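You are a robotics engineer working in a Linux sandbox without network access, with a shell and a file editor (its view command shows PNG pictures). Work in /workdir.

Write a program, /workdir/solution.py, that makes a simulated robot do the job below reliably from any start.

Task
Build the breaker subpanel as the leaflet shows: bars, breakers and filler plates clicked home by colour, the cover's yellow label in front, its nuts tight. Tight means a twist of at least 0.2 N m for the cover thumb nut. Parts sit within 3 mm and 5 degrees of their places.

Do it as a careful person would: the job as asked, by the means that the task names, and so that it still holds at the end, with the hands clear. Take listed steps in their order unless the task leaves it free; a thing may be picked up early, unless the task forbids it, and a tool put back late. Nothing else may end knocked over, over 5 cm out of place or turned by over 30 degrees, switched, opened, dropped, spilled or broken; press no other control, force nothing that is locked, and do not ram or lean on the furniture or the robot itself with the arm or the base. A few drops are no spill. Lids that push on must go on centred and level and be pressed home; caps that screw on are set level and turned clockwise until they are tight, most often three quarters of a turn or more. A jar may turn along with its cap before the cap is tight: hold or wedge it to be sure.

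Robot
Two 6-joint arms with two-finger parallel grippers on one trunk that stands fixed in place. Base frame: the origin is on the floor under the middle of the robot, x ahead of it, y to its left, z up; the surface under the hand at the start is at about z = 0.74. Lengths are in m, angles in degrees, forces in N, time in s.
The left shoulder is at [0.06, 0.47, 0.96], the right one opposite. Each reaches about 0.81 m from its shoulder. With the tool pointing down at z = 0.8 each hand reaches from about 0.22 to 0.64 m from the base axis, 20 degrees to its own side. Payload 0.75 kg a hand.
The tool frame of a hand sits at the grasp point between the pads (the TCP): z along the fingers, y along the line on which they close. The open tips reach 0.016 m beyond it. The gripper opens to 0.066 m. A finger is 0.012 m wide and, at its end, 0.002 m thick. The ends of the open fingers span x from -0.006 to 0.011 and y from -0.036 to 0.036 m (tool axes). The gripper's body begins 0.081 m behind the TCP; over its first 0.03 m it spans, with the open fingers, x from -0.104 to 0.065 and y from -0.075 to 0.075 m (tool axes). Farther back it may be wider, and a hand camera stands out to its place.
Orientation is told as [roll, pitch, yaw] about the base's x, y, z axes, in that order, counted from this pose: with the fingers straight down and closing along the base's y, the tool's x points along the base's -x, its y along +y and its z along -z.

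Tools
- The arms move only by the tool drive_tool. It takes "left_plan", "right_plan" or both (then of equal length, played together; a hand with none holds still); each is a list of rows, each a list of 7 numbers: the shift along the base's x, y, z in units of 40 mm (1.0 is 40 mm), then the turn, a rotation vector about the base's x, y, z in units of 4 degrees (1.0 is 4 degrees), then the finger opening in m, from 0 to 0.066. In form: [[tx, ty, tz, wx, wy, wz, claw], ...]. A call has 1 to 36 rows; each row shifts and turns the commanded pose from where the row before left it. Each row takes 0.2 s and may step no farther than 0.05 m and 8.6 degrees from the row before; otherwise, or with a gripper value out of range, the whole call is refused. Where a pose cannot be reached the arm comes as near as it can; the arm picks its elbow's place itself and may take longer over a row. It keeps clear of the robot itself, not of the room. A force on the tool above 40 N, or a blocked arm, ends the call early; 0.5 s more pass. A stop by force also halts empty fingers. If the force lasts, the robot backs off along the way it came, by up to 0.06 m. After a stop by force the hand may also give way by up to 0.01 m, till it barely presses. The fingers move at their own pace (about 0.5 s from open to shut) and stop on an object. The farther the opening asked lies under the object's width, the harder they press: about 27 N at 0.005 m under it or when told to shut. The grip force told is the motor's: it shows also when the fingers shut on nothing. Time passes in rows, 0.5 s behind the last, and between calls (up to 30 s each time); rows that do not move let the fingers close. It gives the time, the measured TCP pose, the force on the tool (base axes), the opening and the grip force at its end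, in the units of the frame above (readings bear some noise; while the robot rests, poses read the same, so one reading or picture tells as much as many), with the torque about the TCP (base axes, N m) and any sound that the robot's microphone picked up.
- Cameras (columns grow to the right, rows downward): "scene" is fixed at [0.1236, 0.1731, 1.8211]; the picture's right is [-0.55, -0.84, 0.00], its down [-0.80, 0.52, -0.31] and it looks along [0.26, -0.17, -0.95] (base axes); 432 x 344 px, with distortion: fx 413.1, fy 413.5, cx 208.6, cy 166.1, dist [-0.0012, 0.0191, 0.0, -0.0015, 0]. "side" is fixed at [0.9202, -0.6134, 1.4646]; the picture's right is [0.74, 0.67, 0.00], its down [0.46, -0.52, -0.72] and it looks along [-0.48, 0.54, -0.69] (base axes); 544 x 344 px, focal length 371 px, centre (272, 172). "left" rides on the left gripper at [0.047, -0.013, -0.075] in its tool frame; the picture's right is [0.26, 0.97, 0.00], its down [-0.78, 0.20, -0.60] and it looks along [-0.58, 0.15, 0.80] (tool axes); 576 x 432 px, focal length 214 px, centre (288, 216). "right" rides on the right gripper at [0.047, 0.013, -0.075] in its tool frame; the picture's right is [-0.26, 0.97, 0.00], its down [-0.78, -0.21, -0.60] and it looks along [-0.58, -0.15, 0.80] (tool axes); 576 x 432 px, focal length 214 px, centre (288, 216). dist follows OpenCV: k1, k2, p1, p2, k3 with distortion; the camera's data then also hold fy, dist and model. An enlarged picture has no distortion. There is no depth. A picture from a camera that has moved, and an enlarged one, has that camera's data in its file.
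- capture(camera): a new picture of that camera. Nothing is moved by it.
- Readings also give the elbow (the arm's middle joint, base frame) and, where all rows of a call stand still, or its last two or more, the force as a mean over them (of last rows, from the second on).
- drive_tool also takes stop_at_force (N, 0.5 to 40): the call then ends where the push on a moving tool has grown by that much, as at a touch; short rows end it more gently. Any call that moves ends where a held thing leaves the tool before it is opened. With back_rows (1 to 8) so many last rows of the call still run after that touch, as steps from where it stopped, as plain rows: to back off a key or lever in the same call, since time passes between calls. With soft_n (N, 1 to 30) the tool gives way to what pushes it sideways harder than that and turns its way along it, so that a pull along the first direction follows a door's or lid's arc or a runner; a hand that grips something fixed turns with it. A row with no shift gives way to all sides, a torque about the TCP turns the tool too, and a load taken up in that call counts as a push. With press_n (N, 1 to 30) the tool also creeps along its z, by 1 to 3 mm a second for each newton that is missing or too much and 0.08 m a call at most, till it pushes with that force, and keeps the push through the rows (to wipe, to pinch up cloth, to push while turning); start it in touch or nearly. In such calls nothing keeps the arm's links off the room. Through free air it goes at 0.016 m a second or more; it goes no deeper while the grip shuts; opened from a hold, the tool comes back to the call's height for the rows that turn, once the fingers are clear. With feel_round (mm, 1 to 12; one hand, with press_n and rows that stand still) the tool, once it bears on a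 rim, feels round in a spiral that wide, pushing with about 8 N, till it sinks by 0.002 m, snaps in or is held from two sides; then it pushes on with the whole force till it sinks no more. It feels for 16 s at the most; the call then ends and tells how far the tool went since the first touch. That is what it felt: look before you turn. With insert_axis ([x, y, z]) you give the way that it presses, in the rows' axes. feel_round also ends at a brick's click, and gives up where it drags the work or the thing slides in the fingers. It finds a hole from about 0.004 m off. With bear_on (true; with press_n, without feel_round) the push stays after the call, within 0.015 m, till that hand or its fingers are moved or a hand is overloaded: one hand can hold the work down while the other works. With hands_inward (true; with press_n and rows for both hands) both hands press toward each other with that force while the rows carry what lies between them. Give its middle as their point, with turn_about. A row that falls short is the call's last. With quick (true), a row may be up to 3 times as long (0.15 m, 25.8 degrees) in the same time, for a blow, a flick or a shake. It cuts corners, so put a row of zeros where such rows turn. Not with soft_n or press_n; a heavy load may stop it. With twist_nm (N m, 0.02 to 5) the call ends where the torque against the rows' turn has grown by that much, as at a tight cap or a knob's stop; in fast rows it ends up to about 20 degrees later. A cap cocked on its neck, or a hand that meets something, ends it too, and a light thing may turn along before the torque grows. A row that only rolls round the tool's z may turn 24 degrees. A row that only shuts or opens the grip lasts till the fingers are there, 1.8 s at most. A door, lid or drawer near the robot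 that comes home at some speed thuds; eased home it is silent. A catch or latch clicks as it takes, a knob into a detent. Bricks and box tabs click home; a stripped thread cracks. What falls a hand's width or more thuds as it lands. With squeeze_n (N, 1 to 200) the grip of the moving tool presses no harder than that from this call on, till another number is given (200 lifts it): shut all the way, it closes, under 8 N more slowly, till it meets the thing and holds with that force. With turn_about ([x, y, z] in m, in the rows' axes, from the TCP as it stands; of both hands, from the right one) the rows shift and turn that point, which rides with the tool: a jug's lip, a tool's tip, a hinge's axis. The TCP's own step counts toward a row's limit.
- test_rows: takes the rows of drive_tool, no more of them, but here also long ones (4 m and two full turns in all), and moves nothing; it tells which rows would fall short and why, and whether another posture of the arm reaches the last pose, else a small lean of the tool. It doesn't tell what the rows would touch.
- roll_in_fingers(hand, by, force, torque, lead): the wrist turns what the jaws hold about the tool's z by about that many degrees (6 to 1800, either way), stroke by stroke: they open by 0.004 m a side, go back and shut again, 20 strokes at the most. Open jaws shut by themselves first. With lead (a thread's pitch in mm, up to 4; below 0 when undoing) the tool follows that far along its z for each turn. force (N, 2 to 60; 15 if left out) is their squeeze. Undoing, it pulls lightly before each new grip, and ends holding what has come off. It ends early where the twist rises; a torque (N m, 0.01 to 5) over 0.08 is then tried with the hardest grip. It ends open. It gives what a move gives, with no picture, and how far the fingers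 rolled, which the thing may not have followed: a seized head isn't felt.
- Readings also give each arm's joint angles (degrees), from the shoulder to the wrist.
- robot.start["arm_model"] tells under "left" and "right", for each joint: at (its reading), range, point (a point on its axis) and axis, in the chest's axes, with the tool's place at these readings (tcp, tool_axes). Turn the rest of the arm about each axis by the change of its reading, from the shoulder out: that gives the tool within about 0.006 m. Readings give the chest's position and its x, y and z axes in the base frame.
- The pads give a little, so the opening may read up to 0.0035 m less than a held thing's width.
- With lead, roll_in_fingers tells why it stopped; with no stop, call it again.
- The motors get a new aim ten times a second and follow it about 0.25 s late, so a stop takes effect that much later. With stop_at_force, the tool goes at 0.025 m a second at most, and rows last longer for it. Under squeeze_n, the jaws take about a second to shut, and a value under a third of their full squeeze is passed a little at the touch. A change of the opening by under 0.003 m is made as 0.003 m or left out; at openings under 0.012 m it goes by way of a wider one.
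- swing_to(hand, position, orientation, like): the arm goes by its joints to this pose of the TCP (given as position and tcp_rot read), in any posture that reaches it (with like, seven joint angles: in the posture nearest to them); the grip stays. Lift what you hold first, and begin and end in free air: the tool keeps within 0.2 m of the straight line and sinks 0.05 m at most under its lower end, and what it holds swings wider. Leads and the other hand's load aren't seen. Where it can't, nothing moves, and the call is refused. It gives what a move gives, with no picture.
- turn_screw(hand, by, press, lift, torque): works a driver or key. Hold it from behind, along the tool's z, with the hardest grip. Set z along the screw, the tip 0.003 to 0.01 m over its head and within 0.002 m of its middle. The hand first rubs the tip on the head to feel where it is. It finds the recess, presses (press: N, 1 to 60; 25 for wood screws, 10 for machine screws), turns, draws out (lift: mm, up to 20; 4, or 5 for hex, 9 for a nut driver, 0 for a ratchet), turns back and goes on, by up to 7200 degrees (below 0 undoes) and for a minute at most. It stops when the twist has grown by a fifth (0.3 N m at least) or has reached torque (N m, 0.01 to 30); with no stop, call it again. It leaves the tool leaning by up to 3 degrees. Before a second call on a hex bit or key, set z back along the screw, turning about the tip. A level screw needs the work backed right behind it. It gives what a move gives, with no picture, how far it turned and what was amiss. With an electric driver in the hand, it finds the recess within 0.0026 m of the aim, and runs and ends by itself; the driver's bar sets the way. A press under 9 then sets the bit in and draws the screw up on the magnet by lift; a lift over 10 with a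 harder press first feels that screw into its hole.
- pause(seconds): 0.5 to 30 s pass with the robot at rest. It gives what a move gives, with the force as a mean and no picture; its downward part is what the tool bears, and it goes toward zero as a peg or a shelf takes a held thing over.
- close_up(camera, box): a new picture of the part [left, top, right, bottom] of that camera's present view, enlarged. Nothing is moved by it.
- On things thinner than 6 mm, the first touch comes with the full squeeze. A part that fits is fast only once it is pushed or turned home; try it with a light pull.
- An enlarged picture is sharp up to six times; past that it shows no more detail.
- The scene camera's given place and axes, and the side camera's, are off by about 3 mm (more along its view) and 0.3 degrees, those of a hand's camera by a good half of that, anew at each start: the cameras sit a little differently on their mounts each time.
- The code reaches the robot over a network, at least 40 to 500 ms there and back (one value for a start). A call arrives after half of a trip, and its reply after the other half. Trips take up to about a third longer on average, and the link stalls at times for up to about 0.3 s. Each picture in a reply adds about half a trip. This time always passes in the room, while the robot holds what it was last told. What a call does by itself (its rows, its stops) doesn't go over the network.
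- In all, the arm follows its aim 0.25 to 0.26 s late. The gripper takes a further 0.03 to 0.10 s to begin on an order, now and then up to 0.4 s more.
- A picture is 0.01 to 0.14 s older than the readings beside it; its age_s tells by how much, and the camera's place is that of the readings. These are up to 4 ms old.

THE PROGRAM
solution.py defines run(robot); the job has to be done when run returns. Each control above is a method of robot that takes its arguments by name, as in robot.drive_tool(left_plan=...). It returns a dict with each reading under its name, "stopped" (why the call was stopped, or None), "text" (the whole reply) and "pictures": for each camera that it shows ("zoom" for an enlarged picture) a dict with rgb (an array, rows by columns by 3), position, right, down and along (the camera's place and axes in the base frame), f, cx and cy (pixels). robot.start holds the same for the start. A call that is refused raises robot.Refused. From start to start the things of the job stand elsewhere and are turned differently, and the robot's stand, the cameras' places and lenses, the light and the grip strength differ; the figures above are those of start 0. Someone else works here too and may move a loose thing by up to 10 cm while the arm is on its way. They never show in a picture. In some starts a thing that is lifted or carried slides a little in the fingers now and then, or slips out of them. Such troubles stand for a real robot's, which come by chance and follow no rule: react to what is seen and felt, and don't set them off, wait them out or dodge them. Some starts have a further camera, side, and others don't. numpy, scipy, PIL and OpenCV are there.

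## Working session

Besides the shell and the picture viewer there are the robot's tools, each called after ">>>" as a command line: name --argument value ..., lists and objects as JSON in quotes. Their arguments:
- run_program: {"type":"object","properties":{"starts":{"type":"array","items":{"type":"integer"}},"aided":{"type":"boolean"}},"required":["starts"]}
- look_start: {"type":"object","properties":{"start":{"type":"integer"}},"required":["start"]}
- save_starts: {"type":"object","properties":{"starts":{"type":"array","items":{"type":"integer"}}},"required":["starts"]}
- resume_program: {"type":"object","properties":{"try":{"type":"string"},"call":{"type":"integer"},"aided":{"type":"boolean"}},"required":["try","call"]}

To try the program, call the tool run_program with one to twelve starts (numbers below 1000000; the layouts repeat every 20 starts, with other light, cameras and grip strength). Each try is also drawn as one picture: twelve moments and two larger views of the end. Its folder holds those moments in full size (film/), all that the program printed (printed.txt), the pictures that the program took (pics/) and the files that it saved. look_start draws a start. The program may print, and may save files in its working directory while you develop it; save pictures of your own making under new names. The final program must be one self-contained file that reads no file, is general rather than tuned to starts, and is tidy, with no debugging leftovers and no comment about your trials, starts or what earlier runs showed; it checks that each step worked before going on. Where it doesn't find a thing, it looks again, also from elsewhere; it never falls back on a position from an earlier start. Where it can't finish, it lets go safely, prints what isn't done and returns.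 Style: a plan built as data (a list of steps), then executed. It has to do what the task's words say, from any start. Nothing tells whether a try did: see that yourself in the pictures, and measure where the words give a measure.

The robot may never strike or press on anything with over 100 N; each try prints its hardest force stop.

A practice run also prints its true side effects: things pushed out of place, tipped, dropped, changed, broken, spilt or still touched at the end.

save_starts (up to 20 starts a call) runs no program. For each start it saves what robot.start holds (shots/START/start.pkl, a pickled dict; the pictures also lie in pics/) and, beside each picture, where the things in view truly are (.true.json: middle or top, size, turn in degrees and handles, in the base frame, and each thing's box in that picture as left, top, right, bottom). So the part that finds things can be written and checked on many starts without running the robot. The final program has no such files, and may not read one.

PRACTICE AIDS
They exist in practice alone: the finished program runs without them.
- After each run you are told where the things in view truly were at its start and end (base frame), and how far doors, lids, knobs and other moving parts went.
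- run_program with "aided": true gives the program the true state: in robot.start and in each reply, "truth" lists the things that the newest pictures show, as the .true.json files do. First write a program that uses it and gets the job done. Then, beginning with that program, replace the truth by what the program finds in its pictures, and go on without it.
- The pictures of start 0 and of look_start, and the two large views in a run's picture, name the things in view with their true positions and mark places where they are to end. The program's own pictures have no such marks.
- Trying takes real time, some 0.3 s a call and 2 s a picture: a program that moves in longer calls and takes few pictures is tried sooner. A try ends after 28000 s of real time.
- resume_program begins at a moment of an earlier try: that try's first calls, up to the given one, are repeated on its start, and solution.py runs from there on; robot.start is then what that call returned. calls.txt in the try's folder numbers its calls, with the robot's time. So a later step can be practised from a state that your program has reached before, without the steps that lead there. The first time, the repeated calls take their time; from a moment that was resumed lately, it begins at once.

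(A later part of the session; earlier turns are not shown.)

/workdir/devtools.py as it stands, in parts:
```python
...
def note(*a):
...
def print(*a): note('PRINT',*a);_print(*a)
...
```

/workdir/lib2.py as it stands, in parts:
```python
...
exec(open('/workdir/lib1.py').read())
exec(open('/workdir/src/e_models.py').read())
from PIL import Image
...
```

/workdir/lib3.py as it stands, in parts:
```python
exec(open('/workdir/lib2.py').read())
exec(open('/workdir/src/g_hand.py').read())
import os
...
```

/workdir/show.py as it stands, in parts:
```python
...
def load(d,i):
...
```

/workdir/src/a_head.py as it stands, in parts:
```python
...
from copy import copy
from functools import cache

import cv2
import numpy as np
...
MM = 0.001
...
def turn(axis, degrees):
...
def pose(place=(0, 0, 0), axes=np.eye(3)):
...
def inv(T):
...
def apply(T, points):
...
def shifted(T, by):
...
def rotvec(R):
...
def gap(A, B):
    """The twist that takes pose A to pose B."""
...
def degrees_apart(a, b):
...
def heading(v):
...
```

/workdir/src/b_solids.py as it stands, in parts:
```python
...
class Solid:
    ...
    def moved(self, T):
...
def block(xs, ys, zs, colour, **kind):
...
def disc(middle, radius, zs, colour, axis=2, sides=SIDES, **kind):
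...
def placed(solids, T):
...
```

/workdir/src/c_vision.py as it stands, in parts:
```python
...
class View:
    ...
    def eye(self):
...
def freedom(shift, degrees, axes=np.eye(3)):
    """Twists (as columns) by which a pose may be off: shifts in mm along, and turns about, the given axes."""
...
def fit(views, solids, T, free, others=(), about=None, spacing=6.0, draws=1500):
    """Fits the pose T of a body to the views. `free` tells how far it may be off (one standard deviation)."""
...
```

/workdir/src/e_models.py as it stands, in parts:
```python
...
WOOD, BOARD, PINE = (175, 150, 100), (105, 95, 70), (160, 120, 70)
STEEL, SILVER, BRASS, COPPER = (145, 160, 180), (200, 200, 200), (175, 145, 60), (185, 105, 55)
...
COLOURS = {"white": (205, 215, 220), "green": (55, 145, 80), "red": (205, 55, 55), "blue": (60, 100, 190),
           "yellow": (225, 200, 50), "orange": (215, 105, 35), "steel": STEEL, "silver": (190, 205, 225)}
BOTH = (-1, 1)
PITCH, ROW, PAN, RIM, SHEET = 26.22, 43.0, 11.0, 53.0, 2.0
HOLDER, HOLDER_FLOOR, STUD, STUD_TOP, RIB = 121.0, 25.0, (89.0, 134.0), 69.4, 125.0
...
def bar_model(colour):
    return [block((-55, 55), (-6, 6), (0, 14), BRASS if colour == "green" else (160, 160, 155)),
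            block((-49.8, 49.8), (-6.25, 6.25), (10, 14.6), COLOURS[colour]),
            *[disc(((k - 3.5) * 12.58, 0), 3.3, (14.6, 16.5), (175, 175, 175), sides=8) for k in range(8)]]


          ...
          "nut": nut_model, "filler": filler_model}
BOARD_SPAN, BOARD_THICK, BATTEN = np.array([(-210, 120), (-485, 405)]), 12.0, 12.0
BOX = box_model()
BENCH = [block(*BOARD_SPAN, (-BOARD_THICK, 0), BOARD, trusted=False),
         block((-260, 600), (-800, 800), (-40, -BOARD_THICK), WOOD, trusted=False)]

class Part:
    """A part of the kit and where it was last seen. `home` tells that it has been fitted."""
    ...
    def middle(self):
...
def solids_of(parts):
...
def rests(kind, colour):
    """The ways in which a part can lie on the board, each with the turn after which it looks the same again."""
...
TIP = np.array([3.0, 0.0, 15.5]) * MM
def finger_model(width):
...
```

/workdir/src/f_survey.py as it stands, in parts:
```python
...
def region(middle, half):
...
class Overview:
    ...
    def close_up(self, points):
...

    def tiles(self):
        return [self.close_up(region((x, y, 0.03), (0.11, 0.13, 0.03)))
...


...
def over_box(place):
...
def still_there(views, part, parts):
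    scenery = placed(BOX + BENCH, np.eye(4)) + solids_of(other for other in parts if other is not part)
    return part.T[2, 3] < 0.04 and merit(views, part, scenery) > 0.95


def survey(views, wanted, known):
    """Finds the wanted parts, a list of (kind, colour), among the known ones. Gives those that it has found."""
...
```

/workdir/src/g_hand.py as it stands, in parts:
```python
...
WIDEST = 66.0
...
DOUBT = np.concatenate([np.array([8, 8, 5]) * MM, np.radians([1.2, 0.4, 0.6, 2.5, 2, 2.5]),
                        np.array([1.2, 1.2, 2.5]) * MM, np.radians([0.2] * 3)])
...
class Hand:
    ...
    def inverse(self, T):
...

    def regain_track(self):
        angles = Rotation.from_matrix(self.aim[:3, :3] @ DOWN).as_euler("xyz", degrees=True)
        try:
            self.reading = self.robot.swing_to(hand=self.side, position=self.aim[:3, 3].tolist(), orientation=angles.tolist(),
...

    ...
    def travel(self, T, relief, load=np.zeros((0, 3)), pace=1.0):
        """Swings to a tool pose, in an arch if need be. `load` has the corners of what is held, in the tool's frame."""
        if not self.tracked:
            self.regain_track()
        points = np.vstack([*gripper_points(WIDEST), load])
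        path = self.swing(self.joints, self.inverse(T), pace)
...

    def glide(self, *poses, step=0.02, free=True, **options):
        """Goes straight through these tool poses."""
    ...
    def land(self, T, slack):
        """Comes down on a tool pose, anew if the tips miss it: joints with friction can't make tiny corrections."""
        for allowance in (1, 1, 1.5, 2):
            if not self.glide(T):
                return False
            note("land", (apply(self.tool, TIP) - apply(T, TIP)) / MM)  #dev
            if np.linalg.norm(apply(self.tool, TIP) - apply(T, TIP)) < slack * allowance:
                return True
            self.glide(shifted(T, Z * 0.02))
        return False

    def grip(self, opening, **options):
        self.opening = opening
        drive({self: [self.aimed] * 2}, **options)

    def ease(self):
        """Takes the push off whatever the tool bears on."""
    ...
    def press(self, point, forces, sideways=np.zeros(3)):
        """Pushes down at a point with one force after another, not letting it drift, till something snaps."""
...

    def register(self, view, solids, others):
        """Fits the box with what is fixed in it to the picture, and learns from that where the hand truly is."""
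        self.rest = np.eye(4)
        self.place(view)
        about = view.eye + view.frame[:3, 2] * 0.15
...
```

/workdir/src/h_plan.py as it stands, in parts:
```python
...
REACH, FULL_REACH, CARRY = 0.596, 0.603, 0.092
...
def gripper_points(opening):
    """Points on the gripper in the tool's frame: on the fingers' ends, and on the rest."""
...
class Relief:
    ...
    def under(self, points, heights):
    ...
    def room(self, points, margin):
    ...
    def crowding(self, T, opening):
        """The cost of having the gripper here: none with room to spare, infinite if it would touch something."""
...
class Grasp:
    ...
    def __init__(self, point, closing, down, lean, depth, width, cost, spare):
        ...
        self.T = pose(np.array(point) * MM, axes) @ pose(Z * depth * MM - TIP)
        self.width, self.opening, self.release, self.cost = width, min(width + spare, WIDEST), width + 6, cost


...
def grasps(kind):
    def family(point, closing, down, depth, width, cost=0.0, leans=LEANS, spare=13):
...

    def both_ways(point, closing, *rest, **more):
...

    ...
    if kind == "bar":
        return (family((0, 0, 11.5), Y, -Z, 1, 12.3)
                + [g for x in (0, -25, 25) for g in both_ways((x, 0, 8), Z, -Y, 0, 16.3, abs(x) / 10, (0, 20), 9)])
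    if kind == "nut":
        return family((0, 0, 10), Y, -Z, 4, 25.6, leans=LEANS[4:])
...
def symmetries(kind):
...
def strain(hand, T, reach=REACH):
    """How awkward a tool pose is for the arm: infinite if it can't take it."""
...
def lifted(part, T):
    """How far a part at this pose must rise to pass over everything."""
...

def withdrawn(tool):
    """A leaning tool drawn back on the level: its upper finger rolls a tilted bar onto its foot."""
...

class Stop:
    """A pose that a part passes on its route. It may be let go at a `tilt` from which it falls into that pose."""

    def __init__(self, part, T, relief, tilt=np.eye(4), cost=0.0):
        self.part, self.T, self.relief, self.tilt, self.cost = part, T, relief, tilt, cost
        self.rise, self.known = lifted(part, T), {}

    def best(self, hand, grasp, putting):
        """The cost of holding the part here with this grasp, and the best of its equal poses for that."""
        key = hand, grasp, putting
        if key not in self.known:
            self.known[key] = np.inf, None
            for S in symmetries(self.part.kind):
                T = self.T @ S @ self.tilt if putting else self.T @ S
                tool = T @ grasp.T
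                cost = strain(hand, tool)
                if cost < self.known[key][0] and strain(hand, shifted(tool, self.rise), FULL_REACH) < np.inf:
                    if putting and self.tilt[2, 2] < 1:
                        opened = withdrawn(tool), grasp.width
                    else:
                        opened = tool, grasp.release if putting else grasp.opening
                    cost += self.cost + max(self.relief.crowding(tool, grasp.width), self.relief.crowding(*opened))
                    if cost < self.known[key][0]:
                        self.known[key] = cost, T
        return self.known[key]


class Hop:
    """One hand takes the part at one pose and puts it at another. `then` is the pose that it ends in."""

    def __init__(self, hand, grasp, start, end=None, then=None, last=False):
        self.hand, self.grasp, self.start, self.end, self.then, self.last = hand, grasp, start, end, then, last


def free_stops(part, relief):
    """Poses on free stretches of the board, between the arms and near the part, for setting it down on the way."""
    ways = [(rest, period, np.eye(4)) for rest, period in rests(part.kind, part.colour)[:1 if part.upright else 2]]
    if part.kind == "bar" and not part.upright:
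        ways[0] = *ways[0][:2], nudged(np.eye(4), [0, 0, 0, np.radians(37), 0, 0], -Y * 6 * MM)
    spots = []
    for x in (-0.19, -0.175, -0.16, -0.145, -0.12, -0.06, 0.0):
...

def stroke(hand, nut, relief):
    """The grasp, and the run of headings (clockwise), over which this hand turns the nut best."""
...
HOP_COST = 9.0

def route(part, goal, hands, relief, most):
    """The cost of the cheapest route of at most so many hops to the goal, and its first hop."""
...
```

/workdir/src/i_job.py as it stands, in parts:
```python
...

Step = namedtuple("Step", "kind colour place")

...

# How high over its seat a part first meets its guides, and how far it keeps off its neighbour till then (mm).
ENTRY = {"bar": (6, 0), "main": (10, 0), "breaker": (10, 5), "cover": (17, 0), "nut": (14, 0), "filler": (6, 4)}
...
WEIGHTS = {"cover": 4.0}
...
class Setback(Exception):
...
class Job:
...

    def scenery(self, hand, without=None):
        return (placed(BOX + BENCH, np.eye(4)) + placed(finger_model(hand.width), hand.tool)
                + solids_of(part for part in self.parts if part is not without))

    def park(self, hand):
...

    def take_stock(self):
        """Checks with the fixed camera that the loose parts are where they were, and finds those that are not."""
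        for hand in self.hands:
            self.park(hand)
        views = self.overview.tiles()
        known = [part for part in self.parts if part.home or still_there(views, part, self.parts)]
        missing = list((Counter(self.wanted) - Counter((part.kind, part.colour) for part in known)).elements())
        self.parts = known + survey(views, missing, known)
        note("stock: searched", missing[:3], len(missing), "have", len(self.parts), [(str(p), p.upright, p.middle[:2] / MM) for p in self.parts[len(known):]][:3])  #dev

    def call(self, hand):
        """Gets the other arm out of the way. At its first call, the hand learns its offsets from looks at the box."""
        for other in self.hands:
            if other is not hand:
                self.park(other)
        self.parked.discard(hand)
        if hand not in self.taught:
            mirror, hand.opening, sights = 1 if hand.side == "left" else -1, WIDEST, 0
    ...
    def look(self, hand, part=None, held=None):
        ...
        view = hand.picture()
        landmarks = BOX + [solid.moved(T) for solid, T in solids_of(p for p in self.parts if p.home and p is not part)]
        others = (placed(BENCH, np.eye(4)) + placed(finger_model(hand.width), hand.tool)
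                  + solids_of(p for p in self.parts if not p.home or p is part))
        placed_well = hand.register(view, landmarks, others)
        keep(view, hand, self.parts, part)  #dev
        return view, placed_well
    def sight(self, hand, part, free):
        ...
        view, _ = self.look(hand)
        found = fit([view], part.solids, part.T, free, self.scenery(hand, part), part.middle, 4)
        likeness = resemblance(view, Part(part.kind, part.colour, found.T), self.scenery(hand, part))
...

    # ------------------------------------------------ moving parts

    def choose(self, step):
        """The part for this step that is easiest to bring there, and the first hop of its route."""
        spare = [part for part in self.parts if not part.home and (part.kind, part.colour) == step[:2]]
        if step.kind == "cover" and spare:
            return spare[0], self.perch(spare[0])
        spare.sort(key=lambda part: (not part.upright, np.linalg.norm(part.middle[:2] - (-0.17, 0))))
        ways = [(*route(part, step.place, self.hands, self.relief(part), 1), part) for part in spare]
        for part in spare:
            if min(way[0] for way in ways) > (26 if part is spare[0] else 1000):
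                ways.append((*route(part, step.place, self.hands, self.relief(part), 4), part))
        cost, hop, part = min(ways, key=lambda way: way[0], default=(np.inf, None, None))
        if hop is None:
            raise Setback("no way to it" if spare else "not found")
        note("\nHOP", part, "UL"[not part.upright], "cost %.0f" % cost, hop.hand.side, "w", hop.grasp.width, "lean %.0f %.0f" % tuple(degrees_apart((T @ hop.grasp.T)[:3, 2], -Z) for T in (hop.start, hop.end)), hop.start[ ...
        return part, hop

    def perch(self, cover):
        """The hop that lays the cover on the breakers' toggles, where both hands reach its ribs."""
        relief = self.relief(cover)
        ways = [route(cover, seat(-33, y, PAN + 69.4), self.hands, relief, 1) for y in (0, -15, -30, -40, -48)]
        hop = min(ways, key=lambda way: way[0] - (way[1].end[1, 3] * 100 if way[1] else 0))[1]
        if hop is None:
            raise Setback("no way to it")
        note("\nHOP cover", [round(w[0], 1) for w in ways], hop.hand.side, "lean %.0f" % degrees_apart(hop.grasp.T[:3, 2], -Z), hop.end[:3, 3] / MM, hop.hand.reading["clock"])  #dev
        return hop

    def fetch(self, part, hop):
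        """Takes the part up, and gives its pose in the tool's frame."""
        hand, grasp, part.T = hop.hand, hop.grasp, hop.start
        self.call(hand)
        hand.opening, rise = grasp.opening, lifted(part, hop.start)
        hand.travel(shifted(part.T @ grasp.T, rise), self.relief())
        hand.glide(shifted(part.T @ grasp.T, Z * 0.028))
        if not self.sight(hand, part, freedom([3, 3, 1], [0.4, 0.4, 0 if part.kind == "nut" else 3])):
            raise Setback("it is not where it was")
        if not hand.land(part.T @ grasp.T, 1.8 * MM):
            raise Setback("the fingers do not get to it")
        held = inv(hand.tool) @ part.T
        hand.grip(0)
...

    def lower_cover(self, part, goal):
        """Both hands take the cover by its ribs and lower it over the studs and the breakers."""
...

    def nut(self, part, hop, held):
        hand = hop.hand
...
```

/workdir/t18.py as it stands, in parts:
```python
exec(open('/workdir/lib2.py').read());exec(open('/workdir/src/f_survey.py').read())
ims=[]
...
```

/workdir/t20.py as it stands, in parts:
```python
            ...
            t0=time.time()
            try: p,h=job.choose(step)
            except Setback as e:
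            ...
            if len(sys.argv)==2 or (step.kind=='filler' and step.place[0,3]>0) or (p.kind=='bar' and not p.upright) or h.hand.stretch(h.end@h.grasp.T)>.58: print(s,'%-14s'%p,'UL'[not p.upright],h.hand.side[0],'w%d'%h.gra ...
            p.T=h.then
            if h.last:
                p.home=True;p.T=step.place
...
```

View /workdir/v/m.png

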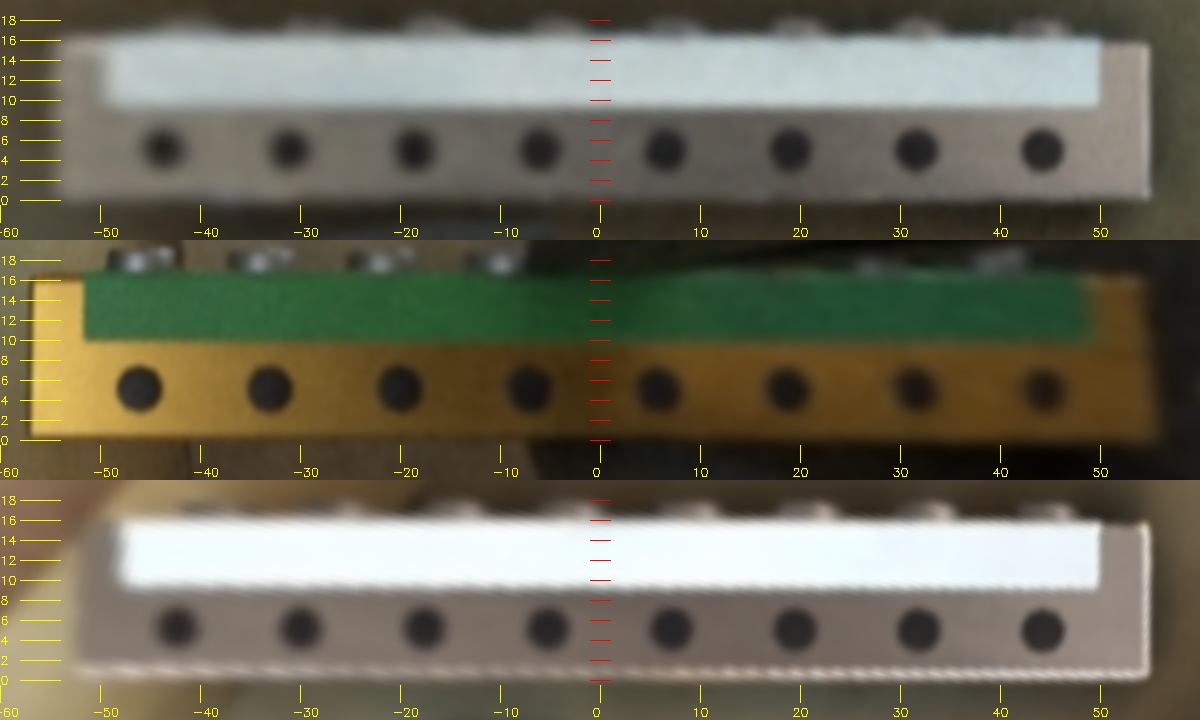

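```bash
cd /workdir; cp -r src src_022; python3 - <<'E'
import re
def sub(f,a,b,n=1):
    s=open(f).read();assert s.count(a)>=1,(f,a);open(f,'w').write(s.replace(a,b) if n==0 else s.replace(a,b,n))
f='src/e_models.py'
sub(f,'''    return [block((-55, 55), (-6, 6), (0, 14), BRASS if colour == "green" else (160, 160, 155)),
            block((-49.8, 49.8), (-6.25, 6.25), (10, 14.6), COLOURS[colour]),
            *[disc(((k - 3.5) * 12.58, 0), 3.3, (14.6, 16.5), (175, 175, 175), sides=8) for k in range(8)]]
''','''    terminals = (np.arange(8) - 3.5) * 12.58
    return [block((-55, 55), (-6, 6), (0, 16), BRASS if colour == "green" else (135, 132, 125)),
            block((-50, 50), (-6.25, 6.25), (9.5, 16.4), COLOURS[colour]),
            *[disc((x, 0), 3.3, (16.4, 18), (175, 175, 175), sides=8) for x in terminals],
            *[disc((x, 5), 2.2, (-6.1, 6.1), (25, 25, 25), axis=1, sides=8) for x in terminals]]
''')
sub(f,'np.array([(-210, 120), (-485, 405)])','np.array([(-212, 122), (-470, 400)])')
sub(f,'''         block((-260, 600), (-800, 800), (-40, -BOARD_THICK), WOOD, trusted=False)]''','''         block((-260, 600), (-800, 800), (-40, -BOARD_THICK), WOOD, trusted=False),
         *[block(xs, ys, (0, BATTEN), PINE, trusted=False) for xs, ys in (
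             ((-22, -12), (-447, -219)), ((47, 57), (-447, -219)), ((-97, -67), (-406, -396)), ((-97, -67), (-268, -258)),
             ((-120, -105), (-40, 40)), ((105, 120), (-40, 40)), ((-40, 40), (-165, -150)), ((-40, 40), (150, 165)))]]''')
f='src/g_hand.py'
sub(f,'''        if not self.tracked:
            self.regain_track()
        points =''','''        self.regain_track()
        points =''')
sub(f,'''    def regain_track(self):
''','''    def regain_track(self):
        """Commands the present aim outright: the rows' small steps don't add up exactly."""
''')
sub(f,'''        for allowance in (1, 1, 1.5, 2):
            if not self.glide(T):
                return False
            note("land", (apply(self.tool, TIP) - apply(T, TIP)) / MM)  #dev
            if np.linalg.norm(apply(self.tool, TIP) - apply(T, TIP)) < slack * allowance:
                return True
            self.glide(shifted(T, Z * 0.02))
        return False
''','''        aim = T
        for allowance in (1, 1, 1.5, 2):
            if not self.glide(aim):
                return False
            miss = apply(self.tool, TIP) - apply(T, TIP)
            note("land", miss / MM)  #dev
            if np.linalg.norm(miss) < slack * allowance:
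                return True
            aim = shifted(aim, -0.5 * np.clip(miss, -3 * MM, 3 * MM))
            self.glide(shifted(aim, Z * 0.02))
        return False
''')
sub(f,'''    def register(self, view, solids, others):
        """Fits the box with what is fixed in it to the picture, and learns from that where the hand truly is."""
        self.rest = np.eye(4)
''','''    def unsettle(self, shift):
        """Allows for the board having slid and turned on the table: the base and the waist seem to have moved."""
        ways = np.zeros((len(DOUBT), 3))
        ways[:2, :2] = np.eye(2)
        ways[:4, 2] = np.append(np.cross(Z, apply(self.root, self.chain.shoulder)), 1) / 0.4
        self.covariance = self.covariance + ways @ ways.T * (shift * MM) ** 2

    def register(self, view, solids, others):
        """Fits the box with what is fixed in it to the picture, and learns from that where the hand truly is."""
        self.rest = np.eye(4)
        self.unsettle(0.3)
''')
f='src/h_plan.py'
sub(f,'''        return (family((0, 0, 11.5), Y, -Z, 1, 12.3)
                + [g for x in (0, -25, 25) for g in both_ways((x, 0, 8), Z, -Y, 0, 16.3, abs(x) / 10, (0, 20), 9)])
''','''        return (family((0, 0, 10.5), Y, -Z, 1, 12.3) + [g for s in BOTH for g in family((30 * s, 0, 10.5), Y, -Z, 1, 12.3, 6, (0,), 8)]
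                + [g for x in (-35, 0, 35) for g in both_ways((x, 0, 8), Z, -Y, 1, 16.3, 0, (-20, 0, 20), 9)])
''')
s=open(f).read()
a=s.index('def withdrawn');b=s.index('def stroke')
s=s[:a]+'''class Stop:
    """A pose that a part passes on its route: on the bench, or in the air between a `giver` and the other hand."""

    def __init__(self, part, T, relief, cost=0.0, giver=None):
        self.part, self.T, self.relief, self.cost, self.giver = part, T, relief, cost, giver
        self.rise, self.known = lifted(part, T), {}

    def suits(self, hand, grasp, putting):
        """A bar is given by one end from its side, and taken by the middle from its top."""
        if not self.giver:
            return True
        if putting:
            return hand is self.giver and grasp.T[1, 2] < -0.9 and abs(grasp.point[0]) > 0
        return hand is not self.giver and grasp.T[2, 2] < -0.97 and grasp.point[0] == 0

    def best(self, hand, grasp, putting):
        """The cost of holding the part here with this grasp, and the best of its equal poses for that."""
        key = hand, grasp, putting
        if key not in self.known:
            self.known[key] = np.inf, None
            for S in symmetries(self.part.kind) if self.suits(*key) else ():
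                tool = self.T @ S @ grasp.T
                cost = strain(hand, tool)
                if cost < self.known[key][0] and strain(hand, shifted(tool, self.rise), FULL_REACH) < np.inf:
                    openings = grasp.width, grasp.release if putting else grasp.opening
                    cost += self.cost + max(self.relief.crowding(tool, opening) for opening in openings)
                    if cost < self.known[key][0]:
                        self.known[key] = cost, self.T @ S
        return self.known[key]


# One hand takes the part at one pose and puts it at another, which is one of the equal poses of a stop.
Hop = namedtuple("Hop", "hand grasp start end stop")


def free_stops(part, relief):
    """Poses on free stretches of the board, between the arms and near the part, for setting it down on the way."""
    spots = []
    for x in (-0.19, -0.175, -0.16, -0.145, -0.12, -0.06, 0.0):
        for y in np.arange(-0.44, 0.37, 0.04):
            stops = []
            for rest, period in rests(part.kind, part.colour)[:1 if part.upright else 2]:
                corners = apply(rest, part.corners)
                low, high = corners.min(0), corners.max(0)
                foot = np.stack(np.meshgrid(*np.linspace(low, high, 9).T[:2], 0), -1).reshape(-1, 3) - (low + high) / 2
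                for yaw in range(0, period, 30):
                    spot = pose((x, y, 0), turn(Z, yaw))
                    free = relief.under(apply(spot, foot), relief.widened[2]).max() < MM
                    if free and relief.under(apply(spot, foot * 0.6), relief.heights).min() > -MM:
                        T = spot @ shifted(rest, -(low + high) / 2 * [1, 1, 0])
                        stops.append(Stop(part, T, relief, 3 * np.linalg.norm(spot[:2, 3] - part.middle[:2])))
            if stops:
                spots.append((np.array([x, y]), stops))
    chosen = []
    for centre, count in (((-0.17, 0.0), 10), (part.middle[:2], 18)):
        for place, stops in sorted(spots, key=lambda spot: np.linalg.norm(spot[0] - centre)):
            if len(chosen) < count and all(np.linalg.norm(place - other) > 0.029 for other, _ in chosen):
                chosen.append((place, stops))
    return [stop for _, stops in chosen for stop in stops]


def meetings(part, hands, relief):
    """Poses in front of the box at which a lying bar, rolled half way up, can pass from hand to hand."""
    return [Stop(part, pose((-0.17, y, 0.11), turn(Z, facing + yaw) @ turn(X, 45)), relief, 0, giver)
            for giver, facing in zip(hands, (0, 180)) for y in (-0.08, 0, 0.08) for yaw in (-25, 0, 25)
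            if part.kind == "bar" and not part.upright]


'''+s[b:]
a=s.index('def route')
s=s[:a]+'''def route(start, ends, hands, most):
    """The cost of the cheapest route of at most so many hops from a stop to one of the ends, and its first hop."""
    part, relief = start.part, start.relief
    options = [(hand, grasp) for hand in hands for grasp in grasps(part.kind)]
    reached, stops, best = [(0.0, start, None)], None, (np.inf, None)
    for hops in range(1, most + 1):
        holding = []
        for hand, grasp in options:
            cost, T, first = min(((sum_ + stop.best(hand, grasp, False)[0], stop.best(hand, grasp, False)[1], first)
                                  for sum_, stop, first in reached), key=lambda way: way[0], default=(np.inf, None, None))
            if cost < np.inf:
                holding.append((cost + HOP_COST + grasp.cost, hand, grasp, T, first))
        for (cost, hand, grasp, T, first), end in product(holding, ends):
            more, there = end.best(hand, grasp, True)
            if cost + 2 * more < best[0] and not (end.T[2, 3] > 0 and grasp.point[0]):
                best = cost + 2 * more, first or Hop(hand, grasp, T, there, end)
        if hops == most or not holding or best[0] < min(way[0] for way in holding) + HOP_COST + 8:
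            break
        stops, reached = stops or free_stops(part, relief) + meetings(part, hands, relief), []
        for stop in stops:
            cost, hand, grasp, T, first = min(holding, key=lambda way: way[0] + stop.best(way[1], way[2], True)[0])
            more, there = stop.best(hand, grasp, True)
            if more < np.inf:
                reached.append((cost + more, stop, first or Hop(hand, grasp, T, there, stop)))
    return best
'''
open(f,'w').write(s)
sub(f,'''        self.width, self.opening, self.release, self.cost = width, min(width + spare, WIDEST), width + 6, cost
''','''        self.point, self.cost = point, cost
        self.width, self.opening, self.release = width, min(width + spare, WIDEST), width + 6
''')
sub('src/a_head.py','from functools import cache\n','from functools import cache\nfrom itertools import product\n')

f='src/i_job.py'
s=open(f).read()
s=s.replace('Step = namedtuple("Step", "kind colour place")','Step = namedtuple("Step", "kind colour place")')
a=s.index('    def take_stock');b=s.index('    def call(')
s=s[:a]+'''    def take_stock(self):
        """Checks with the fixed camera that the loose parts are where they were, and finds those that are not."""
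        for hand in self.hands:
            self.park(hand)
        if self.parts:
            self.overview.follow(self.landmarks())
            for hand in self.hands:
                hand.unsettle(2)
        views = self.overview.tiles()
        known = [part for part in self.parts if part.home or still_there(views, part, self.parts)]
        missing = list((Counter(self.wanted) - Counter((part.kind, part.colour) for part in known)).elements())
        self.parts = known + survey(views, missing, known)
        note("stock: searched", missing[:3], len(missing), "have", len(self.parts), [(str(p), bool(p.upright), p.middle / MM) for p in self.parts[len(known):]][:3])  #dev

'''+s[b:]
s=s.replace('''    def scenery(self, hand, without=None):
        return (placed(BOX + BENCH, np.eye(4)) + placed(finger_model(hand.width), hand.tool)
                + solids_of(part for part in self.parts if part is not without))
''','''    def fingers(self):
        return [pair for hand in self.hands for pair in placed(finger_model(hand.width), hand.tool)]

    def landmarks(self, without=None):
        return BOX + [solid.moved(T) for solid, T in solids_of(p for p in self.parts if p.home and p is not without)]

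    def scenery(self, without):
        return placed(BOX + BENCH, np.eye(4)) + self.fingers() + solids_of(p for p in self.parts if p is not without)
''').replace('self.scenery(hand, part)','self.scenery(part)')
s=s.replace('''        landmarks = BOX + [solid.moved(T) for solid, T in solids_of(p for p in self.parts if p.home and p is not part)]
        others = (placed(BENCH, np.eye(4)) + placed(finger_model(hand.width), hand.tool)
                  + solids_of(p for p in self.parts if not p.home or p is part))
        placed_well = hand.register(view, landmarks, others)
''','''        others = placed(BENCH, np.eye(4)) + self.fingers() + solids_of(p for p in self.parts if not p.home or p is part)
        placed_well = hand.register(view, self.landmarks(part), others)
''')
s=s.replace('''    def call(self, hand):
        """Gets the other arm out of the way. At its first call, the hand learns its offsets from looks at the box."""
        for other in self.hands:
            if other is not hand:
                self.park(other)
        self.parked.discard(hand)
''','''    def other(self, hand):
        return self.hands[hand is self.hands[0]]

    def call(self, hand):
        """Gets the other arm out of the way. At its first call, the hand learns its offsets from looks at the box."""
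        self.park(self.other(hand))
        self.parked.discard(hand)
''')
a=s.index('    # ------------------------------------------------ moving parts')
s=s[:a]+'''    # ------------------------------------------------ moving parts

    def way(self, part, goal, most, giver=None):
        relief = self.relief(part)
        return route(Stop(part, part.T, relief, giver=giver), [Stop(part, goal, relief)], self.hands, most)

    def choose(self, step):
        """The part for this step that is easiest to bring there, and the first hop of its route."""
        spare = self.spare(step)
        spare.sort(key=lambda part: (not part.upright, np.linalg.norm(part.middle[:2] - (-0.17, 0))))
        ways = [(*self.way(part, step.place, 1), part) for part in spare]
        for part in spare:
            if min(way[0] for way in ways) > (26 if part is spare[0] else 1000):
                ways.append((*self.way(part, step.place, 4), part))
        cost, hop, part = min(ways, key=lambda way: way[0])
        if hop is None:
            raise Setback("no hand gets to it")
        note("\\nHOP", part, "UL"[not part.upright], "cost %.0f" % cost, hop.hand.side, "w", hop.grasp.width, "lean %.0f %.0f" % tuple(degrees_apart((T @ hop.grasp.T)[:3, 2], -Z) for T in (hop.start, hop.end)), hop.start[:3, 3] / MM, hop.end[:3, 3] / MM, "t", hop.hand.reading["clock"])  #dev
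        return part, hop

    def spare(self, step):
        parts = [part for part in self.parts if not part.home and (part.kind, part.colour) == (step.kind, step.colour)]
        if not parts:
            raise Setback("it is not to be seen")
        return parts

    def grasp(self, part, hop):
        """Shuts the fingers on the part, and gives its pose in the tool's frame."""
        hand, grasp = hop.hand, hop.grasp
        held = inv(hand.tool) @ part.T
        hand.grip(0)
        note("gripped %.1f" % hand.width, "expected", grasp.width)  #dev
        if not -3.5 < hand.width - grasp.width < 1.6:
            hand.grip(grasp.opening)
            raise Setback("the fingers have missed it")
        held[1, 3] = inv(grasp.T)[1, 3]
        hand.burden = WEIGHTS.get(part.kind, 0.0)
        return held

    def fetch(self, part, hop):
        """Takes the part up, and gives its pose in the tool's frame."""
        hand, grasp, part.T = hop.hand, hop.grasp, hop.start
        if hop.stop.giver and self.other(hand) not in self.taught:
            self.call(self.other(hand))
        self.call(hand)
        hand.opening, rise = grasp.opening, lifted(part, hop.start)
        hand.travel(shifted(part.T @ grasp.T, rise), self.relief())
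        hand.glide(shifted(part.T @ grasp.T, Z * 0.028))
        if not self.sight(hand, part, freedom([3, 3, 1], [0.4, 0.4, 0 if part.kind == "nut" else 3])):
            raise Setback("it is not where it was")
        if not hand.land(part.T @ grasp.T, 1.8 * MM):
            raise Setback("the fingers do not get to it")
        held = self.grasp(part, hop)
        hand.glide(shifted(hand.tool, rise))
        self.check_grip(part, hop, held)
        return held

    def check_grip(self, part, hop, held):
        part.T = hop.hand.tool @ held
        if hop.hand.width < hop.grasp.width - 4:
            note("slip at", part.T[:3, 3] / MM)  #dev
            raise Setback("it has slipped out")

    def bring(self, part, hop, held, above):
        """Carries the part to a pose above its destination and looks how it sits in the fingers."""
        hand, level = hop.hand, above[2, 3] - hop.end[2, 3]
        hover = shifted(above, lifted(part, hop.end) - Z * level) @ inv(held)
        hand.travel(hover, self.relief(part), apply(held, part.corners))
        self.check_grip(part, hop, held)
        hand.glide(above @ inv(held))
        self.check_grip(part, hop, held)
        return self.in_hand(hand, part, held)

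    def leave(self, hand, opening):
        hand.burden = 0.0
        hand.ease()
        hand.grip(opening)
        hand.glide(shifted(hand.tool, Z * 0.028), step=0.01)

    def rise(self, hand):
        height = apply(hand.tool, TIP)[2]
        if height < CARRY:
            hand.glide(shifted(hand.tool, Z * (CARRY + 0.01 - height)))

    def set_down(self, part, hop, held):
        hand = hop.hand
        held = self.bring(part, hop, held, shifted(hop.end, Z * 0.02))
        hand.glide(shifted(hop.end, -Z * MM) @ inv(held), step=0.007, free=False)
        note("set", gap(hop.end, hand.tool @ held)[:3] / MM)  #dev
        self.leave(hand, hop.grasp.release)
        part.T = hop.end
        if not self.sight(hand, part, freedom([3, 3, 1], [0.4, 0.4, 0 if part.kind == "nut" else 3])):
            raise Setback("it does not stand as it was put")

    def put_aside(self, part, hop, held):
        """Sets a part down that can't go where it should."""
        stops = [Stop(part, hop.start, self.relief(part))] if part.kind == "cover" else free_stops(part, self.relief(part))
        _, end = min((stop.best(hop.hand, hop.grasp, True) for stop in stops), key=lambda way: way[0])
        hop.hand.glide(shifted(hop.hand.tool, lifted(part, hop.hand.tool @ held)))
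        self.set_down(part, hop._replace(end=hop.start if end is None else end), held)

    def hand_over(self, part, hop, held, goal):
        """Passes a lying bar to the other hand, which takes it from its top. Gives that hand's hop and hold."""
        giver = hop.hand
        giver.travel(hop.end @ inv(held), self.relief(part), apply(held, part.corners))
        self.check_grip(part, hop, held)
        held = self.in_hand(giver, part, held)
        part.T = giver.tool @ held
        onward = self.way(part, goal, 3, giver)[1]
        if onward is None:
            raise Setback("the other hand does not get to it")
        taker, grasp, part.T = onward.hand, onward.grasp, onward.start
        note("OVER", taker.side, "lean %.0f" % degrees_apart(grasp.T[:3, 2], -Z), onward.end[:3, 3] / MM, np.degrees(giver.joints), np.degrees(taker.inverse(part.T @ grasp.T)))  #dev
        self.parked.discard(taker)
        taker.opening = grasp.width + 18
        taker.travel(part.T @ grasp.T @ pose(-Z * 0.06), self.relief(part))
        taker.glide(part.T @ grasp.T @ pose(-Z * 0.025))
        self.sight(taker, part, freedom(2, 2))
        taker.glide(part.T @ grasp.T)
        note("taker off", gap(part.T @ grasp.T, taker.tool)[:3] / MM)  #dev
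        try:
            held = self.grasp(part, onward)
        except Setback:
            taker.glide(taker.tool @ pose(-Z * 0.06))
            self.park(taker)
            raise
        giver.grip(hop.grasp.width + 14)
        giver.glide(giver.tool @ pose(-Z * 0.06))
        self.park(giver)
        return onward, held

    def move(self, part, hop, step):
        """Makes one hop. If it fails with the part still in the fingers, the part is set down."""
        held = self.fetch(part, hop)
        try:
            if hop.stop.giver:
                hop, held = self.hand_over(part, hop, held, step.place)
            if hop.stop.T is not step.place:
                self.set_down(part, hop, held)
            else:
                getattr(self, step.means)(part, hop, held)
        except Setback:
            if hop.hand.opening == 0 and hop.hand.width > hop.grasp.width - 4:
                self.put_aside(part, hop, held)
            raise
        self.rise(hop.hand)

    # ------------------------------------------------ fitting parts

    def insert(self, part, hop, held):
        """Lowers the part into its guides. Gives its pose in the tool's frame."""
        hand, goal = hop.hand, hop.end
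        entry, aside = np.array(ENTRY[part.kind]) * MM
        above = shifted(goal, (0, -aside, entry + 0.018))
        held = self.bring(part, hop, held, above)
        for attempt in range(4):
            hand.land(shifted(goal, Z * (entry + 3 * MM)) @ inv(held), 2 * MM)
            hand.glide(shifted(goal, -Z * 2 * MM) @ inv(held), step=0.005, free=False)
            note("lowered", gap(goal, hand.tool @ held)[:3] / MM, np.degrees(gap(goal, hand.tool @ held)[3:]))  #dev
            if (hand.tool @ held)[2, 3] - goal[2, 3] > entry - 3 * MM:
                hand.glide(*[shifted(goal, offset - Z * 2 * MM) @ inv(held) for offset in spiral(3 * MM)], free=False)
                note("wiggled", gap(goal, hand.tool @ held)[:3] / MM)  #dev
            self.check_grip(part, hop, held)
            if part.T[2, 3] - goal[2, 3] < entry - 3 * MM:
                return held
            hand.glide(above @ inv(held))
            hand.regain_track()
            held = self.in_hand(hand, part, held)
        raise Setback("it does not go in")

    def click(self, part, hop, held):
        hand = hop.hand
        hand.sounds = ""
        for attempt in range(2):
            held = self.insert(part, hop, held)
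            if hand.press(apply(hand.tool, TIP), PUSHES):
                break
            hand.ease()
            hand.glide(shifted(hand.tool, lifted(part, hop.end)))
        else:
            raise Setback("it does not click home")
        part.T = hand.tool @ held
        self.leave(hand, hop.grasp.release)
        self.sight(hand, part, freedom(2, 2))
        note("RESULT", part, gap(hop.end, part.T)[:3] / MM, np.degrees(gap(hop.end, part.T)[3:]))  #dev
        part.home, part.T = True, hop.end

    def perch(self, cover):
        """The hop that lays the cover on the breakers' toggles, where both hands reach its ribs."""
        relief = self.relief(cover)
        ends = [Stop(cover, seat(-33, y, PAN + 69.4), relief, -y / 20) for y in (0, -15, -30, -40, -48)]
        hop = route(Stop(cover, cover.T, relief), ends, self.hands, 1)[1]
        if hop is None:
            raise Setback("no hand gets to it")
        note("\\nHOP cover", hop.hand.side, "lean %.0f" % degrees_apart(hop.grasp.T[:3, 2], -Z), hop.end[:3, 3] / MM, hop.hand.reading["clock"])  #dev
        return hop

'''+s[s.index('    def lower_cover'):s.index('    def nut(')]+'''    def screw(self, part, hop, held):
        hand = hop.hand
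        held = self.insert(part, hop, held)
        self.leave(hand, hop.grasp.release)
        self.sight(hand, part, freedom(2, [2, 2, 0]))
        note("RESULT", part, gap(hop.end, part.T)[:3] / MM, np.degrees(gap(hop.end, part.T)[3:]))  #dev
        self.tighten(hand, part, hop.end)

    # ------------------------------------------------ steps

    def do(self, step):
        """Gets a step done, hop by hop, with a new look after each setback. Tells whether it is done."""
        for attempt in range(12):
            try:
                if step.kind == "cover":
                    part = self.spare(step)[0]
                    if not over_box(part.middle):
                        self.move(part, self.perch(part), step)
                    self.lower_cover(part, step.place)
                else:
                    part, hop = self.choose(step)
                    self.move(part, hop, step)
                if part.home:
                    return True
            except Setback as setback:
                print(f"{step.colour} {step.kind}: {setback}; looking again")
                for hand in self.hands:
                    hand.burden = 0.0
                    self.rise(hand)
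                self.take_stock()
        return False


def run(robot):
    job = Job(robot)
    if not job.begin():
        print("Not done: the box was not found.")
        return
    for step in PLAN:
        if not job.do(step):
            print(f"Not done: {step.colour} {step.kind}")
'''
a=s.index('Step = ');b=s.index('# How high over')
s=s[:a]+'''Step = namedtuple("Step", "kind colour means place")


def seat(x, y, z):
    return pose(np.array([x, y, z]) * MM)


PLAN = [
    Step("bar", "white", "click", seat(0, HOLDER, HOLDER_FLOOR + 1)),
    Step("bar", "green", "click", seat(0, -HOLDER, HOLDER_FLOOR + 1)),
    Step("main", "yellow", "click", seat(ROW, 2.5 * PITCH, PAN + 1)),
    *[Step("breaker", colour, "click", seat(ROW, (1 - k) * PITCH, PAN + 1))
      for k, colour in enumerate(["red", "red", "green", "blue"])],
    *[Step("breaker", colour, "click", seat(-ROW, (3 - k) * PITCH, PAN + 1))
      for k, colour in enumerate(["blue", "red", "blue", "green", "red", "blue"])],
    Step("cover", "steel", "lay", seat(0, 0, RIM)),
    *[Step("nut", "silver", "screw", seat(i * STUD[0], j * STUD[1], RIM + SHEET + 1)) for i in BOTH for j in BOTH],
    *[Step("filler", "orange", "click", seat(i * ROW, -3 * PITCH, RIM + SHEET - 5)) for i in (1, -1)],
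]

'''+s[b:]
open(f,'w').write(s)
f='src/f_survey.py'
sub(f,'''    def tiles(self):''','''    def follow(self, landmarks):
        """Makes up for the board having slid on the table."""
        view = self.close_up(region((0, 0, 0.03), (0.13, 0.17, 0.03)))
        found = fit([view], landmarks, np.eye(4), freedom([4, 4, 0], [0, 0, 0.7]), placed(BENCH, np.eye(4)))
        note("follow %.2f" % found.share, found.T[:3, 3] / MM, np.degrees(rotvec(found.T)))  #dev
        if found.share > 0.5:
            self.correction = inv(found.T) @ self.correction

    def tiles(self):''')
sub(f,'return part.T[2, 3] < 0.04 and merit','return merit')
E
sed -i 's/p.T=h.then/p.T=h.end/; s/if h.last:/if h.stop.giver:\n                c,h=job.way(p,step.place,3,h.hand);print(s,"   over",h.hand.side,desc(h,h.start),"->",desc(h,h.end));p.T=h.end\n            if h.stop.T is step.place:/; s/try: p,h=job.choose(step)/if step.kind=="cover": p=job.spare(step)[0];h=job.perch(p);print(s,"cover",h.end[:3,3],desc(h,h.start),desc(h,h.end));p.T=step.place;p.home=True;break\n            try: p,h=job.choose(step)/' t20.py
python3 t20.py 0 5 7 2>&1 | cut -c1-170 > o1.txt & python3 t20.py 1 6 18 2>&1 | cut -c1-170 > o2.txt; wait; cat o1.txt o2.txt | grep -v "breaker\|main\|nut\|filler"
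```

```text
0 green bar      L l w16 (-171, -22) ln19 s0.536 q -21  53 -109 -> (-170,  80) ln48 s0.394 q -62  55   10 1.4s
0    over right (-170,  80) ln45 s0.479 q  52  29   16 -> (   0,-121) ln 0 s0.561 q   0  71   39
Traceback (most recent call last):
  File "/workdir/t20.py", line 19, in <module>
    if step.kind=="cover": p=job.spare(step)[0];h=job.perch(p);print(s,"cover",h.end[:3,3],desc(h,h.start),desc(h,h.end));p.T=step.place;p.home=True;break
                                                  ~~~~~~~~~^^^
  File "<string>", line 1639, in perch
Setback: no hand gets to it
1 white bar      L l w16 (-160,  95) ln 0 s0.554 q   0  67   46 -> (-170, -80) ln45 s0.507 q -14  18  108 1.5s
1    over right (-170, -80) ln45 s0.539 q  45  81  -11 -> (-175,  39) ln 9 s0.590 q  -4  69 -151
1 cover [-0.0 -0.0  0.1] (  -5,-319) ln39 s0.527 q  45  63   67 ( -33, -48) ln39 s0.576 q  40  59  103
1 hops 25 45s
6 green bar      L l w16 (-170, -28) ln 0 s0.549 q   0  66   89 -> (-170,  80) ln45 s0.387 q -67  36   14 1.6s
6    over right (-170,  80) ln45 s0.479 q  52  29   16 -> (   0,-121) ln 0 s0.561 q   0  71   39
Traceback (most recent call last):
  File "/workdir/t20.py", line 19, in <module>
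    if step.kind=="cover": p=job.spare(step)[0];h=job.perch(p);print(s,"cover",h.end[:3,3],desc(h,h.start),desc(h,h.end));p.T=step.place;p.home=True;break
                                                  ~~~~~~~~~^^^
  File "<string>", line 1639, in perch
Setback: no hand gets to it
```

```bash
cd /workdir; sed -i 's/openings = grasp.width, grasp.release/openings = grasp.width + 2, grasp.release/' src/h_plan.py; python3 t20.py 0 5 7 2>&1 | cut -c1-170 > o1.txt & python3 t20.py 6 18 2 2>&1 | cut -c1-170 > o2.txt; wait; cat o1.txt o2.txt | grep -v "breaker\|main\|nut\|filler"
cat > t26.py <<'E'
import sys
exec(open('t20.py').read().split("if __name__")[0])
s=5;job=setup(s)
for h in job.hands: h.base=job.overview.base=inv(kit(3))
job.parts=[Part(k,c,T) for k,c,T,h in pickle.load(open('runs/022_start3/parts.pkl','rb')) if k=='bar' and c=='green']
p=job.parts[0];print(p.T[:3,3]*1000,heading(p.T[:3,0]));print(job.way(p,PLAN[1].place,4)[0])
rel=job.relief(p)
for g in grasps('bar')[:14]:
  for S in symmetries('bar'):
    T=p.T@S@g.T;e,r=[apply(T,x) for x in gripper_points(g.opening)];print(strain(job.hands[1],T).__round__(1),round(rel.room(e,0)*1e3),round(rel.room(r,1)*1e3),end=' | ')
  print()
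E
python3 t26.py
```

```text
0 green bar      L l w16 (-171, -22) ln19 s0.536 q -21  53 -109 -> (-170,  80) ln48 s0.394 q -62  55   10 1.2s
0    over right (-170,  80) ln45 s0.479 q  52  29   16 -> (   0,-121) ln 0 s0.561 q   0  71   39
0 cover [-0.0  0.0  0.1] (  -4,-320) ln25 s0.430 q  35  45   72 ( -33,   0) ln24 s0.556 q  21  56  124
0 hops 22 18s
5 white bar      L l w16 (-180, 104) ln 0 s0.547 q   0  65  -11 -> (-170, -80) ln45 s0.532 q -13  23  -72 1.4s
5    over right (-170, -80) ln45 s0.435 q  52  63  -26 -> (-190, -40) ln 0 s0.484 q   0  54  -66
5 green bar      L l w16 (-148, -32) ln19 s0.534 q  -1  41    4 -> (-170, -80) ln48 s0.541 q  47  35 -138 1.2s
5    over right (-170, -80) ln45 s0.398 q  60  51  -33 -> (   0,-121) ln 9 s0.541 q  -6  59   37
5 cover [-0.0  0.0  0.1] (  -4,-320) ln29 s0.475 q  37  55 -112 ( -33,   0) ln29 s0.554 q  28  56  -67
5 hops 29 46s
7 white bar      L l w16 (-186, 128) ln 0 s0.415 q   0  44   12 -> (-182, -35) ln 0 s0.548 q   0  65   63 1.5s
7 white bar      L r w16 (-182, -35) ln 0 s0.541 q   0  64   -2 -> (-170,  80) ln45 s0.540 q  10  24 -103 1.0s
7    over left (-170,  80) ln45 s0.393 q -60  52   34 -> (   0, 121) ln 9 s0.535 q   6  57  -36
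7 green bar      L l w16 (-181,  19) ln 0 s0.477 q   0  52  105 -> (-170,  80) ln45 s0.400 q -63  44   17 2.1s
7    over right (-170,  80) ln45 s0.529 q  30  25   40 -> (-175, -40) ln 9 s0.539 q   0  54   -2
7 cover [-0.0 -0.0  0.1] (  -5,-319) ln40 s0.481 q  51  54   64 ( -33, -40) ln39 s0.568 q  39  52  108
7 hops 22 18s
6 green bar      L l w16 (-170, -28) ln 0 s0.549 q   0  66   89 -> (-170,  80) ln45 s0.387 q -67  36   14 1.5s
6    over right (-170,  80) ln45 s0.479 q  52  29   16 -> (   0,-121) ln 0 s0.561 q   0  71   39
6 cover [-0.0  0.0  0.1] (  -4,-320) ln25 s0.430 q  35  45   72 ( -33,   0) ln24 s0.556 q  21  56  124
6 hops 22 18s
18 white bar      L r w16 (-158, 125) ln19 s0.509 q   7  37  -18 -> (-170, -80) ln48 s0.288 q  88  34  -54 1.0s
18    over left (-170, -80) ln45 s0.496 q -35  20  125 -> (   0, 121) ln 9 s0.560 q   7  64  -47
18 cover [-0.0  0.0  0.1] (  -5,-319) ln10 s0.431 q  13  45  -90 ( -33,   0) ln 9 s0.563 q   7  69  -47
18 hops 25 29s
2 cover [-0.0 -0.0  0.1] (  -4,-319) ln39 s0.481 q  51  54   64 ( -33, -40) ln39 s0.567 q  39  52  108
2 hops 22 19s
[-128.3  -92.1    0.0] 88.78980264462463
inf
inf -39 -52 | 4.0 -39 -30 | 
inf -35 -24 | 2.7 -35 -23 | 
7.5 -30 -14 | 1.4 -30 -14 | 
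0.2 -25 -7 | 0.9 -25 -7 | 
0.1 -23 -3 | 0.9 -23 -3 | 
0.2 -25 -6 | 1.1 -25 -6 | 
0.7 -28 -11 | 3.1 -28 -11 | 
1.7 -31 -16 | inf -31 -16 | 
2.3 -33 -19 | inf -33 -19 | 
3.1 -35 -22 | inf -35 -22 | 
3.9 -36 -26 | inf -36 -27 | 
4.7 -38 -29 | inf -38 -36 | 
5.6 -40 -33 | inf -40 -46 | 
6.5 -42 -36 | inf -42 -55 | 
```

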